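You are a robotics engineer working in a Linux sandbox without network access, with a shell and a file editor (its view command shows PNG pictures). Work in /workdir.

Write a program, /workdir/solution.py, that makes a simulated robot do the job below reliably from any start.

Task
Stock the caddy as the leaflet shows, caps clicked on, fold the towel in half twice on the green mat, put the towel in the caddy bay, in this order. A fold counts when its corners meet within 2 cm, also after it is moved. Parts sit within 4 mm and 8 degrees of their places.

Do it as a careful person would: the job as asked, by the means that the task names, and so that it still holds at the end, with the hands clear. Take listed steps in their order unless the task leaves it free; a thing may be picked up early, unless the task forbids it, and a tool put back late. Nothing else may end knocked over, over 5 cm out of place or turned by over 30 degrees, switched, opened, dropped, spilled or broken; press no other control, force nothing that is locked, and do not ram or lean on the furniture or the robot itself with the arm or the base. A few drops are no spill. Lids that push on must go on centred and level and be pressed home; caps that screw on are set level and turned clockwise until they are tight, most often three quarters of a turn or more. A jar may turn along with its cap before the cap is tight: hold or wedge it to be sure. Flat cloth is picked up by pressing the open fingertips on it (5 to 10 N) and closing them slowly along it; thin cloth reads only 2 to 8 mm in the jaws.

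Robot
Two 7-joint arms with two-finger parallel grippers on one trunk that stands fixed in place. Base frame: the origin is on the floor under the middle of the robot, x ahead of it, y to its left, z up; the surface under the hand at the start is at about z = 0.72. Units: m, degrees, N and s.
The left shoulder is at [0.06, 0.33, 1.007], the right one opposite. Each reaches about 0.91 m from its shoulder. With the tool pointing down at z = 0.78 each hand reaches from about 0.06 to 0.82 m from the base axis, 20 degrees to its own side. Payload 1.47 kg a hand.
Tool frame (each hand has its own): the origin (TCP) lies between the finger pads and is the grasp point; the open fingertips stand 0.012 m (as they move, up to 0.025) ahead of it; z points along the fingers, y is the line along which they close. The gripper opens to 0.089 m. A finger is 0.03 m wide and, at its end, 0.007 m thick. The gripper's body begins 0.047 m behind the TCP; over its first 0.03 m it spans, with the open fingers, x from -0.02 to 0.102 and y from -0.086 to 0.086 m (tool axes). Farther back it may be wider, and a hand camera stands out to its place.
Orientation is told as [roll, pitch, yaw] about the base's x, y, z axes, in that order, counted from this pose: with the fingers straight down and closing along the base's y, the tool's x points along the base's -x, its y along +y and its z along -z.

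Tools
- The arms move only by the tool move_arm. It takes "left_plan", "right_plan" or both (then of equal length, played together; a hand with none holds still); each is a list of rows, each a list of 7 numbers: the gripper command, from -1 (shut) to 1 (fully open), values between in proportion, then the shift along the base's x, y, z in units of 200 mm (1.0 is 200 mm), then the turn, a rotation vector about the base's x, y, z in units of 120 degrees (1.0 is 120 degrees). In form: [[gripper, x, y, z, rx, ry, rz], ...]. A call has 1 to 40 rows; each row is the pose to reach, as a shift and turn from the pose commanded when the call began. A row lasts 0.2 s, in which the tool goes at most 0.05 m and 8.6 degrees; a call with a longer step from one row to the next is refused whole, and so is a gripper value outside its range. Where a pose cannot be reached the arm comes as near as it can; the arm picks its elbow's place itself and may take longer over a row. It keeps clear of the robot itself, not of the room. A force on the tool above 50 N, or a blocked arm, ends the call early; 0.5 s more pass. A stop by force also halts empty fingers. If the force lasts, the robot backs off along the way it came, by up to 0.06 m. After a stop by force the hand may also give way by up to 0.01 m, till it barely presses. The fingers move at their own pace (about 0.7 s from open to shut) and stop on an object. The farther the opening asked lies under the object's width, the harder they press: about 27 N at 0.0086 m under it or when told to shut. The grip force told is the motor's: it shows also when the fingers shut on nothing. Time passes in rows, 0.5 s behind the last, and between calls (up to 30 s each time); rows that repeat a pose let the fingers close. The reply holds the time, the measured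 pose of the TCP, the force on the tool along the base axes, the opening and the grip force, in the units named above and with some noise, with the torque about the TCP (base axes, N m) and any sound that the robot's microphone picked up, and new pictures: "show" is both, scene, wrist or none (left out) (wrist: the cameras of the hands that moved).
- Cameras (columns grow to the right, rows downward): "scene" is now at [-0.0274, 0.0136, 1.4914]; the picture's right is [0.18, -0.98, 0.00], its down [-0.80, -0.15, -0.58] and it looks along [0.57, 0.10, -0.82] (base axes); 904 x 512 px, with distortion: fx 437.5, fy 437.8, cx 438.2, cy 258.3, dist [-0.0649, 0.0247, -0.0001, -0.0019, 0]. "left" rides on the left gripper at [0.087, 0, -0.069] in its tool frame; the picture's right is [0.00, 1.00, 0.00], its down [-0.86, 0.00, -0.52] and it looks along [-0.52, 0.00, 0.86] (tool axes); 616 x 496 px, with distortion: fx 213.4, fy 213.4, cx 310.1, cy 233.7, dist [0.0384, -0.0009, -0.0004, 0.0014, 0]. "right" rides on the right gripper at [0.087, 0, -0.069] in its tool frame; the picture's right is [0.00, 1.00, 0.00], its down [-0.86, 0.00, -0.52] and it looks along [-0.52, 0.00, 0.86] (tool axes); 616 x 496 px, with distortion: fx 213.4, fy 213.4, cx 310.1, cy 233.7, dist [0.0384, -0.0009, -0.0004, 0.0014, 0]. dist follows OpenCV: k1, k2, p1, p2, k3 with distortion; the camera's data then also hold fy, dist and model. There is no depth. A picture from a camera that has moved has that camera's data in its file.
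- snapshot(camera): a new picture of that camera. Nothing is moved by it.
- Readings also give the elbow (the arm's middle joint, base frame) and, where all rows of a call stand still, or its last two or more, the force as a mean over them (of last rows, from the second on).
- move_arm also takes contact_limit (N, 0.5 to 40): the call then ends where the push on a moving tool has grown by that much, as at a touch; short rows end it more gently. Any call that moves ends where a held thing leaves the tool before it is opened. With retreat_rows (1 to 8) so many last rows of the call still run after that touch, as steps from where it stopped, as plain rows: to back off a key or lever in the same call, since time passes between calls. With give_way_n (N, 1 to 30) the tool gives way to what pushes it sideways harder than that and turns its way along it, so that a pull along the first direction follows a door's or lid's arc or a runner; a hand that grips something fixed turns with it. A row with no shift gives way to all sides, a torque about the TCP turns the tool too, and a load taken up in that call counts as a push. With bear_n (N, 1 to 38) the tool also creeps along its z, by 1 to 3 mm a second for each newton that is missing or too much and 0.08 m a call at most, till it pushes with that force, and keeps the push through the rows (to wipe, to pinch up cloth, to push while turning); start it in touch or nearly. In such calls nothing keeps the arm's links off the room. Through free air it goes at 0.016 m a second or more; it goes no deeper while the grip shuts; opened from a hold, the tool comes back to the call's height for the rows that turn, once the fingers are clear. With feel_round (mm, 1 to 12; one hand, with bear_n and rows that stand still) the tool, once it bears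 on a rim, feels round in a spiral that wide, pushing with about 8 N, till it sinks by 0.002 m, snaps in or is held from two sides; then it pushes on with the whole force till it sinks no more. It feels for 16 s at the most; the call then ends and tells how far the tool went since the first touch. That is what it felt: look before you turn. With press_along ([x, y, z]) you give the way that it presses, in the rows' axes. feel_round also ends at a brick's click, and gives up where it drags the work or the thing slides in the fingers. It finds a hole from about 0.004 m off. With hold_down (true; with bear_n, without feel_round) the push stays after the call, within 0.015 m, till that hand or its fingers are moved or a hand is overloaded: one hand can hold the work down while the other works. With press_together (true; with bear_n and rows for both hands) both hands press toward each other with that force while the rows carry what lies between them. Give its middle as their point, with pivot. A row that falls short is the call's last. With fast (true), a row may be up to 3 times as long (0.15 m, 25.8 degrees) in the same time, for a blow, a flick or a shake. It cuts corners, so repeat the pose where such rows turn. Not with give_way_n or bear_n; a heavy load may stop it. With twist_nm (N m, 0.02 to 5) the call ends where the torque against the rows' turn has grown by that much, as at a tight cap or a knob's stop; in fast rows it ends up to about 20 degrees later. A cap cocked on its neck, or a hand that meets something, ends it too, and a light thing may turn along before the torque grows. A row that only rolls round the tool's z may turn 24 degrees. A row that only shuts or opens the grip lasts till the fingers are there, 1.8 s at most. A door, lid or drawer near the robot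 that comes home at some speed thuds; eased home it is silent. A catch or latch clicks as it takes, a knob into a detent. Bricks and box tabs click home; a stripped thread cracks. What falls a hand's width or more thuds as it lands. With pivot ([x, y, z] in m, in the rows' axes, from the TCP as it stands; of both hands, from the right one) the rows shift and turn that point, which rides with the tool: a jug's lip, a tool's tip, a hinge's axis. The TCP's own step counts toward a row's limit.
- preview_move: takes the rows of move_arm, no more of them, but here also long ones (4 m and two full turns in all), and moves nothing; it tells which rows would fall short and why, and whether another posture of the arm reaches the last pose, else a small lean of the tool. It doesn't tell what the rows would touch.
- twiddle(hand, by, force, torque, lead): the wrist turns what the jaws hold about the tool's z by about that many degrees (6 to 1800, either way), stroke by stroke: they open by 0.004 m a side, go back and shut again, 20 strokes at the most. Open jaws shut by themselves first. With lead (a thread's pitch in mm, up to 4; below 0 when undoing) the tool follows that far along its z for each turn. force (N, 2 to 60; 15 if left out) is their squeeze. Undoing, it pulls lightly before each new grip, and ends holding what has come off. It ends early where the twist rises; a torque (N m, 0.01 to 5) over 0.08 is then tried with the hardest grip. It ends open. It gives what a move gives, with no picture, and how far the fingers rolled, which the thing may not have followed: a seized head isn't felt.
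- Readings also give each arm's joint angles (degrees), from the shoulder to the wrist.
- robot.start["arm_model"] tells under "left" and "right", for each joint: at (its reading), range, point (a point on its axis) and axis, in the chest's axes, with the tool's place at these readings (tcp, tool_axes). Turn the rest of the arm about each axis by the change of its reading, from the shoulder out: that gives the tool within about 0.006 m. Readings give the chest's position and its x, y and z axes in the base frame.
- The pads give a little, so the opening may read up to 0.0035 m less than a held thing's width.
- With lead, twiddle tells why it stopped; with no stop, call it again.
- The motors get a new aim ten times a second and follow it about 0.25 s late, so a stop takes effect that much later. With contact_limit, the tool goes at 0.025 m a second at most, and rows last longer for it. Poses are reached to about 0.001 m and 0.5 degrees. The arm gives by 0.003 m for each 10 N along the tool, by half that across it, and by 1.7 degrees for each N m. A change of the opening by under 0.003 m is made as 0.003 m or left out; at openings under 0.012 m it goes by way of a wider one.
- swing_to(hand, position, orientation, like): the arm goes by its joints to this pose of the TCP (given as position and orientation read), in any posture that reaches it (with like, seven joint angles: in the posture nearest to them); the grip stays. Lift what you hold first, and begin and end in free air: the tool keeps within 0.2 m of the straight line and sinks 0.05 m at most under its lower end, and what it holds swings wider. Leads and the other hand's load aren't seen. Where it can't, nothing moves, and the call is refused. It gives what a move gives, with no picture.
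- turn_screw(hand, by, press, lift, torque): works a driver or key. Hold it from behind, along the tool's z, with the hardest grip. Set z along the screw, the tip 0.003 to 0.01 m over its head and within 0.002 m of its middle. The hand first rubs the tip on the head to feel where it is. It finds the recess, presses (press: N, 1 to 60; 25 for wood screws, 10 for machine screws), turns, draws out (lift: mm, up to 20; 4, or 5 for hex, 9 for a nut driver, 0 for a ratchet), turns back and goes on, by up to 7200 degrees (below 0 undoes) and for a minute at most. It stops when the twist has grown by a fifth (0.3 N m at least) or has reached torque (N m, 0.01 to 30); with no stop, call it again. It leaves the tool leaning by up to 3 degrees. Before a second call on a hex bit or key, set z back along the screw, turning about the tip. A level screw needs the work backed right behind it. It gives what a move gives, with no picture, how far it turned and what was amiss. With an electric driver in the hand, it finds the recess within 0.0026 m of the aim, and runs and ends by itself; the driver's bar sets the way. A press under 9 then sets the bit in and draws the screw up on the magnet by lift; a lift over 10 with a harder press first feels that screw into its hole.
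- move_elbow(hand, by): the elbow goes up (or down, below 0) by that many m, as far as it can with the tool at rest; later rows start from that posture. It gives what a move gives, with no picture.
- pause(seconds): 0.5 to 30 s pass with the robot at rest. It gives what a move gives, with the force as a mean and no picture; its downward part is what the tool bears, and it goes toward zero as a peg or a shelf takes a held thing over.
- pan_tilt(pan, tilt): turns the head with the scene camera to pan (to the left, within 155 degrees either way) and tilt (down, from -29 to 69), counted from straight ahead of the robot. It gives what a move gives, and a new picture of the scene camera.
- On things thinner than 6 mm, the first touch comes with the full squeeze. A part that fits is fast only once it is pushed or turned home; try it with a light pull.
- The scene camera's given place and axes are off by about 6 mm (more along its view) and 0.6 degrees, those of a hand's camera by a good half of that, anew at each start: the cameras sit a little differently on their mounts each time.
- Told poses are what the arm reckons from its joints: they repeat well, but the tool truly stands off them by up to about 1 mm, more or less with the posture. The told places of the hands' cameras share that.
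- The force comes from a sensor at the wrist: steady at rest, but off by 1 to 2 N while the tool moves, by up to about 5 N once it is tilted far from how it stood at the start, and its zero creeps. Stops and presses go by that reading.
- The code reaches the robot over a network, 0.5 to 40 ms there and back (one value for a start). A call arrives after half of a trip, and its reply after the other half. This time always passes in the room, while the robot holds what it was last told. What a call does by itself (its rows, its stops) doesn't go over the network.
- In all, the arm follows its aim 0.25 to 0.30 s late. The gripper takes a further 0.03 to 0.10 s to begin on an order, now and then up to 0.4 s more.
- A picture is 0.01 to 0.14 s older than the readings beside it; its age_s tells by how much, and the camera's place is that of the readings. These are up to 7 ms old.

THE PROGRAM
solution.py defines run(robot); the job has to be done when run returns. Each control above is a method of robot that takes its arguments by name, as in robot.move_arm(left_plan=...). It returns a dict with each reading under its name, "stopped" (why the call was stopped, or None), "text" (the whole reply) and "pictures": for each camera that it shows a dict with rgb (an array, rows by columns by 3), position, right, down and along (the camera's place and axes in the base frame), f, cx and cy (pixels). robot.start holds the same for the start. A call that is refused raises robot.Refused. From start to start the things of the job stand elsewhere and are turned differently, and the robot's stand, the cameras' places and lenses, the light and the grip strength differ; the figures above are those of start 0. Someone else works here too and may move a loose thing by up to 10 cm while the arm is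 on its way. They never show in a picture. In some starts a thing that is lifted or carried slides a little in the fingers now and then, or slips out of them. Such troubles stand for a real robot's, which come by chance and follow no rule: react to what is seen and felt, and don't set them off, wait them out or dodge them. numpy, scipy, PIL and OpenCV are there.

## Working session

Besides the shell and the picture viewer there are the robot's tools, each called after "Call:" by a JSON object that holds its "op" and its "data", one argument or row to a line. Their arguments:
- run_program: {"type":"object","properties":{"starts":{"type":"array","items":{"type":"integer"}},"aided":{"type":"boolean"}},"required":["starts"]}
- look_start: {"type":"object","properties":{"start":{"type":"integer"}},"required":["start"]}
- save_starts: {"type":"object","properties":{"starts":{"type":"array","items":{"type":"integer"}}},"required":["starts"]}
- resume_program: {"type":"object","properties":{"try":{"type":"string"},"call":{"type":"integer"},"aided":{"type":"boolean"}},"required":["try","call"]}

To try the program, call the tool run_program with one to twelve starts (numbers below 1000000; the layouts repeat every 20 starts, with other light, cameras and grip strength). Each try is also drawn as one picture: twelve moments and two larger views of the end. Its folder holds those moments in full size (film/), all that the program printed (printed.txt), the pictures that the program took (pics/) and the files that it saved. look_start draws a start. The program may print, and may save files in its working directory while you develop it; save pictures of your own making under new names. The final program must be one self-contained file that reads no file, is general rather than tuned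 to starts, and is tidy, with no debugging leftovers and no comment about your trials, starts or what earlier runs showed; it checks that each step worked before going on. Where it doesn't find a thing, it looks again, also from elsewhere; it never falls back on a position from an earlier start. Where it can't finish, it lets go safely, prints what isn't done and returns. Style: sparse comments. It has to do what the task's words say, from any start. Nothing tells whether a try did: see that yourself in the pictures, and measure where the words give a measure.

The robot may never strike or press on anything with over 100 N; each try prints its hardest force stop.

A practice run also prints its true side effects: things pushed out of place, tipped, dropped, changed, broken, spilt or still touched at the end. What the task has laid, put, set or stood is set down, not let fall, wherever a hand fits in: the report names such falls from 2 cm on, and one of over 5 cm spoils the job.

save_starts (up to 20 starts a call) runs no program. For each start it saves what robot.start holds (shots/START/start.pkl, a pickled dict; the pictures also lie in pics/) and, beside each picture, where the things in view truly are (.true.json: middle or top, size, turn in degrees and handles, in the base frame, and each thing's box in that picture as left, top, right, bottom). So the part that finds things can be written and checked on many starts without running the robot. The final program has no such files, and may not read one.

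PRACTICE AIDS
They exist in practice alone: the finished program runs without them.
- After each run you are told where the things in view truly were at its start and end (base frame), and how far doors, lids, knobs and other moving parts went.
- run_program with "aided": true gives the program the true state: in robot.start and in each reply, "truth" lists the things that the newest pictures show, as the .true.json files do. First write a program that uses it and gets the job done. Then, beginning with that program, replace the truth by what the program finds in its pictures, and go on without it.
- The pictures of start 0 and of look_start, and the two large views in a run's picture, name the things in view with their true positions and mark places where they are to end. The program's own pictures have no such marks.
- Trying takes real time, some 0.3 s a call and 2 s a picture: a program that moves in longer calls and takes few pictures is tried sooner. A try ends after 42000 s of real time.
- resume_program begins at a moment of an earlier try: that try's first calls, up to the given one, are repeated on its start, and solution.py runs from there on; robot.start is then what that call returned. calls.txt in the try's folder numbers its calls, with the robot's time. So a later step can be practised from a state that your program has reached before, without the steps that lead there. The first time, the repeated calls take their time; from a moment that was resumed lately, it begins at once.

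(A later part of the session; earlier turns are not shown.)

View /workdir/tmp/a.png

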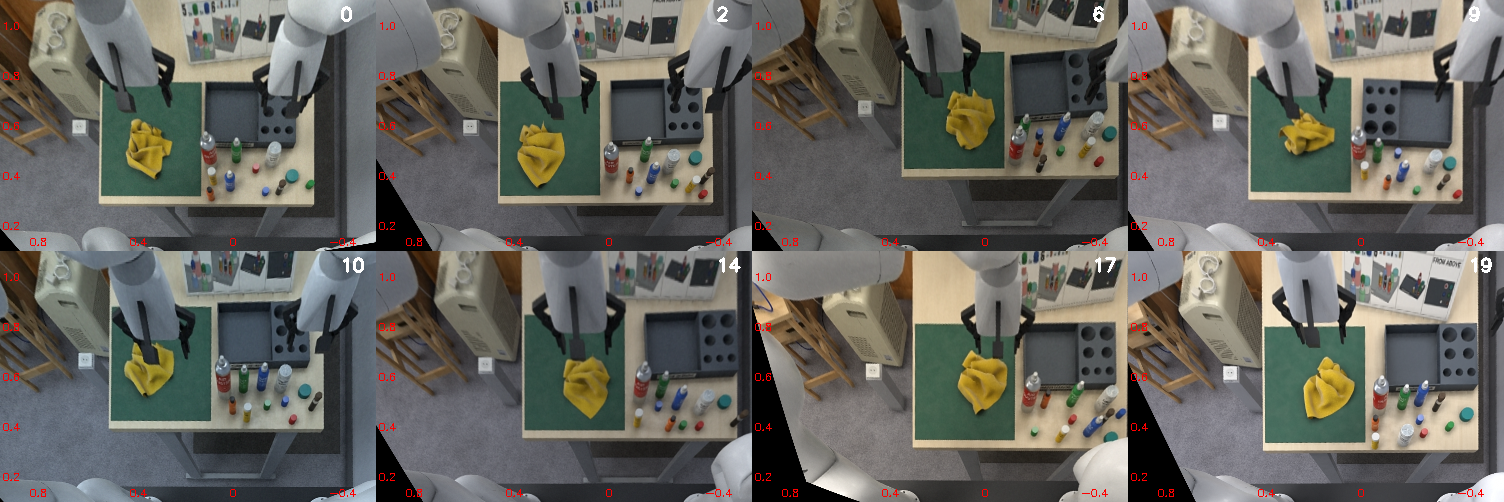

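```bash
cd /workdir; wc -l src/*.py; ls dev | tr '\n' ' '; ls | tr '\n' ' '
```

```text
    67 src/00_head.py
   185 src/10_motion.py
   140 src/20_caddy.py
   305 src/30_parts.py
    95 src/35_grips.py
   187 src/40_mat.py
    71 src/50_cloth.py
   521 src/60_towel.py
   435 src/70_stock.py
  2006 total
base.py cl.py clr.py common.py dbg.py dry.py e1.py e10.py e11.py e12.py e13.py e14.py e15.py e16.py e17.py e18.py e19.py e2.py e20.py e21.py e22.py e23.py e3.py e30.py e31.py e32.py e35.py e36.py e37.py e38.py e39.py e4.py e41.py e43.py e44.py e45.py e46.py e49.py e5.py e50.py e51.py e6.py e7.py e8.py e9.py ev.py f2.py f3.py first.py harness.py hem.py kin.py last.sh layouts.py lib.py mk.sh mkres.py mks.sh mkt.sh mock.py mock2.py mock3.py mock4.py mock5.py ortho.py res.py res44.py seamdata.py sheet.py steps.py t2.py t3.py t35.py t35b.py t35c.py t35d.py t36.py t36b.py t37.py t43.py t43b.py t43c.py t43d.py t43e.py t44.py t44b.py t44c.py t44d.py t45.py t45b.py t46.py t47.py t48.py t49.py t50.py t51.py t52.py t53.py t54.py t55.py t60.py t_apex.py t_bay.py t_bay2.py t_caddy.py t_caps.py t_held.py t_inv.py t_inv2.py t_low.py t_parts.py t_plan.py t_quad.py t_room.py t_seam.py t_seam2.py tsheet.py util.py NOTES.md __pycache__ dev old pics runs shots solution.py src start0 tmp 
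```

```bash
cd /workdir; cat src/00_head.py src/10_motion.py src/50_cloth.py
```

```text
"""Stock the cleaning caddy, fold the towel twice on the mat and lay it in the caddy's bay."""
import functools
import itertools
import math

import cv2
import numpy as np
from scipy import ndimage, optimize, spatial, stats
from scipy.spatial.transform import Rotation as Rot

TABLE = 0.72
MAT = TABLE + 0.002
HANDS = ('left', 'right')
SIDES = {'left': 1, 'right': -1}
FULL = 0.089
TOOL_AT_REST = np.diag([-1.0, 1.0, -1.0])
UP = np.array([0.0, 0.0, 1.0])


class Failed(Exception):
    """The job can't be finished."""


class Missed(Exception):
    """A step went wrong, but can be tried again after a fresh look."""


def unit(v):
    return np.asarray(v, float) / max(np.linalg.norm(v), 1e-12)


def at(xy, z):
    return np.array([xy[0], xy[1], z], float)


def heading(v):
    return math.degrees(math.atan2(v[1], v[0]))


def toward(angle):
    return np.array([math.cos(math.radians(angle)), math.sin(math.radians(angle))])


def wrap(angle):
    return (angle + 180) % 360 - 180


def turn2(angle):
    c, s = toward(angle)
    return np.array([[c, -s], [s, c]])


def attitude(yaw, pitch=0.0):
    return Rot.from_euler('xyz', [0, pitch, yaw], degrees=True)


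def lean(tilt, direction):
    """Rotation that swings the fingers by tilt degrees toward a compass direction."""
    return Rot.from_rotvec(at(toward(direction - 90), 0) * math.radians(tilt))


def split(rot):
    """A hand's rotation as a lean (rotation vector) and a yaw."""
    axis = rot.apply(UP)
    tilt = unit(np.cross(UP, axis)) * math.acos(np.clip(axis[2], -1, 1))
    return tilt, math.degrees((Rot.from_rotvec(-tilt) * rot).as_rotvec()[2])


# ---------------------------------------------------------------- cameras and arms

class View:
    """A picture with its camera; fix is the mounting error (shift, rotation vector), gap the hand's opening."""

    def __init__(self, picture, fix=np.zeros(6), gap=None):
        self.picture, self.fix, self.gap = picture, fix, gap
        self.rgb = picture['rgb']
        axes = np.array([picture['right'], picture['down'], picture['along']], float)
        self.pos = np.array(picture['position'], float) + fix[:3] @ axes
        self.axes = Rot.from_rotvec(fix[3:]).as_matrix() @ axes
        self.f = np.array([picture['f'], picture.get('fy', picture['f'])], float)
        self.centre = np.array([picture['cx'], picture['cy']], float)
        self.dist = np.array(picture.get('dist', np.zeros(5)), float)

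    def with_fix(self, fix):
        return View(self.picture, fix, self.gap)

    def project(self, points):
        q = (np.asarray(points, float) - self.pos) @ self.axes.T
        depth = np.maximum(q[..., 2], 1e-6)
        x, y = np.clip(q[..., 0] / depth, -2.2, 2.2), np.clip(q[..., 1] / depth, -2.2, 2.2)
        k1, k2, p1, p2, k3 = self.dist
        r2 = x * x + y * y
        gain = 1 + r2 * (k1 + r2 * (k2 + r2 * k3))
        return np.stack([x * gain + 2 * p1 * x * y + p2 * (r2 + 2 * x * x),
                         y * gain + 2 * p2 * x * y + p1 * (r2 + 2 * y * y)], -1) * self.f + self.centre

    def rays(self, pixels):
        pixels = np.asarray(pixels, float)
        lens = np.array([[self.f[0], 0, self.centre[0]], [0, self.f[1], self.centre[1]], [0, 0, 1]])
        flat = cv2.undistortPointsIter(pixels.reshape(-1, 1, 2), lens, self.dist, None, None, (3, 20, 1e-9))
        rays = np.c_[flat.reshape(-1, 2), np.ones(len(flat))] @ self.axes
        return (rays / np.linalg.norm(rays, axis=1)[:, None]).reshape(pixels.shape[:-1] + (3,))

    def on_level(self, pixels, z):
        rays = self.rays(pixels)
        return self.pos + rays * ((z - self.pos[2]) / rays[..., 2])[..., None]

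    def sample(self, image, points, outside=0):
        uv = self.project(points).astype(np.float32)
        grid = uv.reshape(-1, uv.shape[-2], 2)
        values = cv2.remap(image, grid, None, cv2.INTER_LINEAR, borderValue=(outside,) * 4)
        return values.reshape(uv.shape[:-1] + image.shape[2:])


class Chain:
    """Kinematics of one arm."""

    def __init__(self, model, chest):
        self.at = np.radians(model['at'])
        self.low, self.high = np.radians(model['range']).T
        self.points = np.array(model['point']) + chest
        self.axes = np.array([unit(a) for a in model['axis']])
        self.skews = np.array([np.cross(np.eye(3), a) for a in self.axes])
        self.tcp = np.array(model['tcp']) + chest
        self.tool = Rot.from_matrix(np.array(model['tool_axes']).T).as_matrix()
        self.shoulder = self.points[0]
        self.side = np.sign(self.shoulder[1])

    def forward(self, joints):
        rot, shift, points, axes = np.eye(3), np.zeros(3), [], []
        for axis, skew, point, angle in zip(self.axes, self.skews, self.points, joints - self.at):
            points.append(rot @ point + shift)
            axes.append(rot @ axis)
            step = np.eye(3) + math.sin(angle) * skew + (1 - math.cos(angle)) * skew @ skew
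            shift = shift + rot @ (point - step @ point)
            rot = rot @ step
        return rot @ self.tcp + shift, rot @ self.tool, np.array(points), np.array(axes)

    def wrist(self, pos, rot):
        return pos + rot.apply([0, 0, 0.245])

    def twist(self, pos, rot):
        """Rough angle of the last joint with the elbow up."""
        return wrap(180 + self.side * (split(rot)[1] - heading(self.wrist(pos, rot) - self.shoulder)))

    def posture(self, pos, rot, elbow=0.0, bent=30.0):
        """Joint angles for a pose with joint 3 held at elbow degrees, or None."""
        first = -self.side * heading(self.wrist(pos, rot) - self.shoulder)
        joints = np.radians([first - 0.8 * elbow, 30, elbow, 85, 0, 60, self.twist(pos, rot)])
        aim, free = rot.as_matrix() @ TOOL_AT_REST, [0, 1, 3, 4, 5, 6]
        for _ in range(30):
            tcp, tool, points, axes = self.forward(joints)
            error = np.r_[pos - tcp, 0.3 * cv2.Rodrigues(aim @ tool.T)[0].ravel()]
            if np.linalg.norm(error) < 3e-4:
                joints = np.degrees(joints)
                joints[6] = wrap(joints[6])
                inside = np.all((joints > np.degrees(self.low) + 6) & (joints < np.degrees(self.high) - 6))
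                return joints if inside and joints[3] > bent else None
            jacobian = np.c_[np.cross(axes, tcp - points), 0.3 * axes].T[:, free]
            step = jacobian.T @ np.linalg.solve(jacobian @ jacobian.T + 1e-4 * np.eye(6), error)
            joints[free] += step * min(1, 0.5 / np.abs(step).max())
        return None


class Arms:
    """Absolute moves on top of the robot's relative rows."""

    def __init__(self, robot):
        self.robot = robot
        self.reply = robot.start
        chest = np.array(self.reply['chest position'])
        self.chain = {h: Chain(robot.start['arm_model'][h], chest) for h in HANDS}
        self.gap = {h: FULL for h in HANDS}
        self.aim = {h: self.pose(h) for h in HANDS}
        self.fix = {name: np.zeros(6) for name in (*HANDS, 'scene')}
        self.short = False
        self.snaps = 0

    def pose(self, hand):
        return (np.array(self.reply[hand + '_position'], float),
                Rot.from_euler('xyz', self.reply[hand + '_orientation'], degrees=True))

    def force(self, hand):
        return np.array(self.reply[hand + '_force'], float)

    def opening(self, hand):
        return self.reply[hand + '_opening']

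    def look(self, camera):
        picture = self.robot.snapshot(camera=camera)['pictures'][camera]
        return View(picture, self.fix[camera], self.opening(camera) if camera in HANDS else None)

    def line(self, hand, pos=None, rot=None, gap=None, step=0.045, count=None, start=None):
        """Rows (position, rotation, gap) along a straight line, turning the way the wrist can."""
        pos0, rot0 = start[:2] if start else self.aim[hand]
        pos = pos0 if pos is None else np.array(pos, float)
        rot = rot0 if rot is None else rot
        gap = (start[2] if start else self.gap[hand]) if gap is None else gap
        (tilt0, yaw0), (tilt, yaw) = split(rot0), split(rot)
        chain = self.chain[hand]
        wanted = chain.side * (chain.twist(pos, rot) - chain.twist(pos0, rot0))
        turn = wrap(yaw - yaw0)
        if abs(turn) > 5:
            turn = wanted + wrap(turn - wanted)
        angle = math.hypot(turn, math.degrees(np.linalg.norm(tilt - tilt0)))
        count = max(count or 1, math.ceil(np.linalg.norm(pos - pos0) / step), math.ceil(angle / 7.5))
        return [(pos0 + (pos - pos0) * t, Rot.from_rotvec(tilt0 + (tilt - tilt0) * t) * attitude(yaw0 + turn * t), gap)
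                for t in np.arange(1, count + 1) / count]

    def play(self, ways, **options):
        """Run the rows of one or both hands; True if all of them ran."""
        count = max(len(way) for way in ways.values())
        ways = {h: list(way) + [way[-1]] * (count - len(way)) for h, way in ways.items()}
        first = 0
        while first < count:
            plans = {h: [[min(1.0, 2 * gap / FULL - 1), *((pos - self.aim[h][0]) / 0.2),
                          *(np.degrees((rot * self.aim[h][1].inv()).as_rotvec()) / 120)]
                         for pos, rot, gap in way[first:first + 40]] for h, way in ways.items()}
            size = min(next((i for i, row in enumerate(plan) if np.linalg.norm(row[4:]) > 1.4), len(plan))
                       for plan in plans.values())
            self.reply = self.robot.move_arm(
                **{h + '_plan': np.array(plan[:size]).tolist() for h, plan in plans.items()}, **options)
            first += size
            self.short = 'out of reach' in self.reply['text']
            self.snaps += 'snap' in self.reply['text'] or 'click' in self.reply['text']
            astray = self.short or bool(self.reply['stopped'])
            for h, way in ways.items():
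                pos, rot, self.gap[h] = way[first - 1]
                drifted = np.linalg.norm(self.force(h)) < 2 and np.linalg.norm(self.pose(h)[0] - pos) > 0.002
                self.aim[h] = self.pose(h) if astray or drifted or 'bear_n' in options else (pos, rot)
            if astray:
                return False
        return True

    def move(self, hand, pos=None, rot=None, gap=None, step=0.045, count=None, **options):
        return self.play({hand: self.line(hand, pos, rot, gap, step, count)}, **options)

    def swing(self, hand, pos, rot):
        """Go by the joints to a pose in free air, in a known posture."""
        postures = (self.chain[hand].posture(pos, rot, elbow) for elbow in (0, -20, 20))
        joints = next((joints for joints in postures if joints is not None), None)
        if joints is None:
            return False
        try:
            self.reply = self.robot.swing_to(hand=hand, position=[float(v) for v in pos], like=joints.tolist(),
                                             orientation=rot.as_euler('xyz', degrees=True).tolist())
        except self.robot.Refused:
            return False
        arrived = np.linalg.norm(self.pose(hand)[0] - pos) < 0.004 and not self.reply['stopped']
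        self.aim[hand] = (np.array(pos, float), rot) if arrived else self.pose(hand)
        return arrived



# ---------------------------------------------------------------- fingertip moves

TIP = 0.025
FINGER = 0.015


def gentle(poses):
    return all(np.linalg.norm(b[0] - a[0]) < 0.048 and (b[1] * a[1].inv()).magnitude() < math.radians(8.2)
               for a, b in zip(poses, poses[1:]))


class Hands:
    """Moves of the fingertips. A stance is (tip, nose, pitch, roll): the compass direction of the hand's camera
    side, how far the fingers point that way, and how far to the left of it. The hands lean further where their
    reach needs it."""

    def __init__(self, arms):
        self.arms = arms
        self.bearing, self.parked = {}, set()

    def tip(self, hand):
        pos, rot = self.arms.aim[hand]
        return pos - rot.apply(UP) * TIP

    def pose(self, hand, tip, nose, pitch, roll=0):
        rot = lean(roll, nose + 90) * attitude(nose + 180, pitch)
        return self.eased(hand, tip + rot.apply(UP) * TIP, rot)

    def eased(self, hand, pos, rot):
        tip = pos - rot.apply(UP) * TIP
        home, axis = self.arms.chain[hand].shoulder - tip, rot.apply(UP)
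        far = np.linalg.norm(home)
        least, most = np.arccos(np.clip((far ** 2 + 0.27 ** 2 - np.array([0.3, 0.695]) ** 2) / (2 * far * 0.27), -1, 0.97))
        angle = math.acos(axis @ home / far)
        rot = Rot.from_rotvec(unit(np.cross(home, axis)) * (np.clip(angle, least, most) - angle)) * rot
        return tip + rot.apply(UP) * TIP, rot

    def enter(self, hand, tip, nose, pitch=0):
        arrived = self.arms.swing(hand, *self.pose(hand, np.array(tip, float), nose, pitch))
        if arrived:
            self.bearing[hand] = (nose, pitch, 0)
            self.parked.discard(hand)
        return arrived

    def park(self, hand):
        if hand not in self.parked and self.enter(hand, [0.3, SIDES[hand] * 0.55, 1.03], 0):
            self.parked.add(hand)
        return hand in self.parked

    def go(self, ways, step=0.04, gap=None, **options):
        """Follow ways {hand: [stance, ...]} of equal length together; a stance may be cut short."""
        arms = self.arms
        rows = {h: [(*arms.aim[h], None)] for h in ways}
        last = {h: (self.tip(h), *self.bearing[h]) for h in ways}
        for goals in zip(*ways.values()):
            goals = {h: (np.array(goal[0], float), *goal[1:], *last[h][len(goal):]) for h, goal in zip(ways, goals)}
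            least = max(math.ceil(np.linalg.norm(goals[h][0] - last[h][0]) / step - 1e-6) for h in ways) or 1
            for count in range(least, least + 60):
                legs = {h: [self.pose(h, *(a + (b - a) * t for a, b in zip(last[h], goals[h])))
                            for t in np.arange(1, count + 1) / count] for h in ways}
                if all(gentle(legs[h]) and gentle([self.pose(h, *last[h]), legs[h][0]]) for h in ways):
                    break
            for h in ways:
                if not gentle([rows[h][-1], legs[h][0]]):
                    legs[h] = arms.line(h, *legs[h][0], start=rows[h][-1]) + legs[h][1:]
                rows[h] += [(*leg[:2], arms.gap[h] if gap is None else gap) for leg in legs[h]]
            last = goals
        self.bearing.update({h: last[h][1:] for h in ways})
        return arms.play({h: rows[h][1:] for h in ways}, **options)
```

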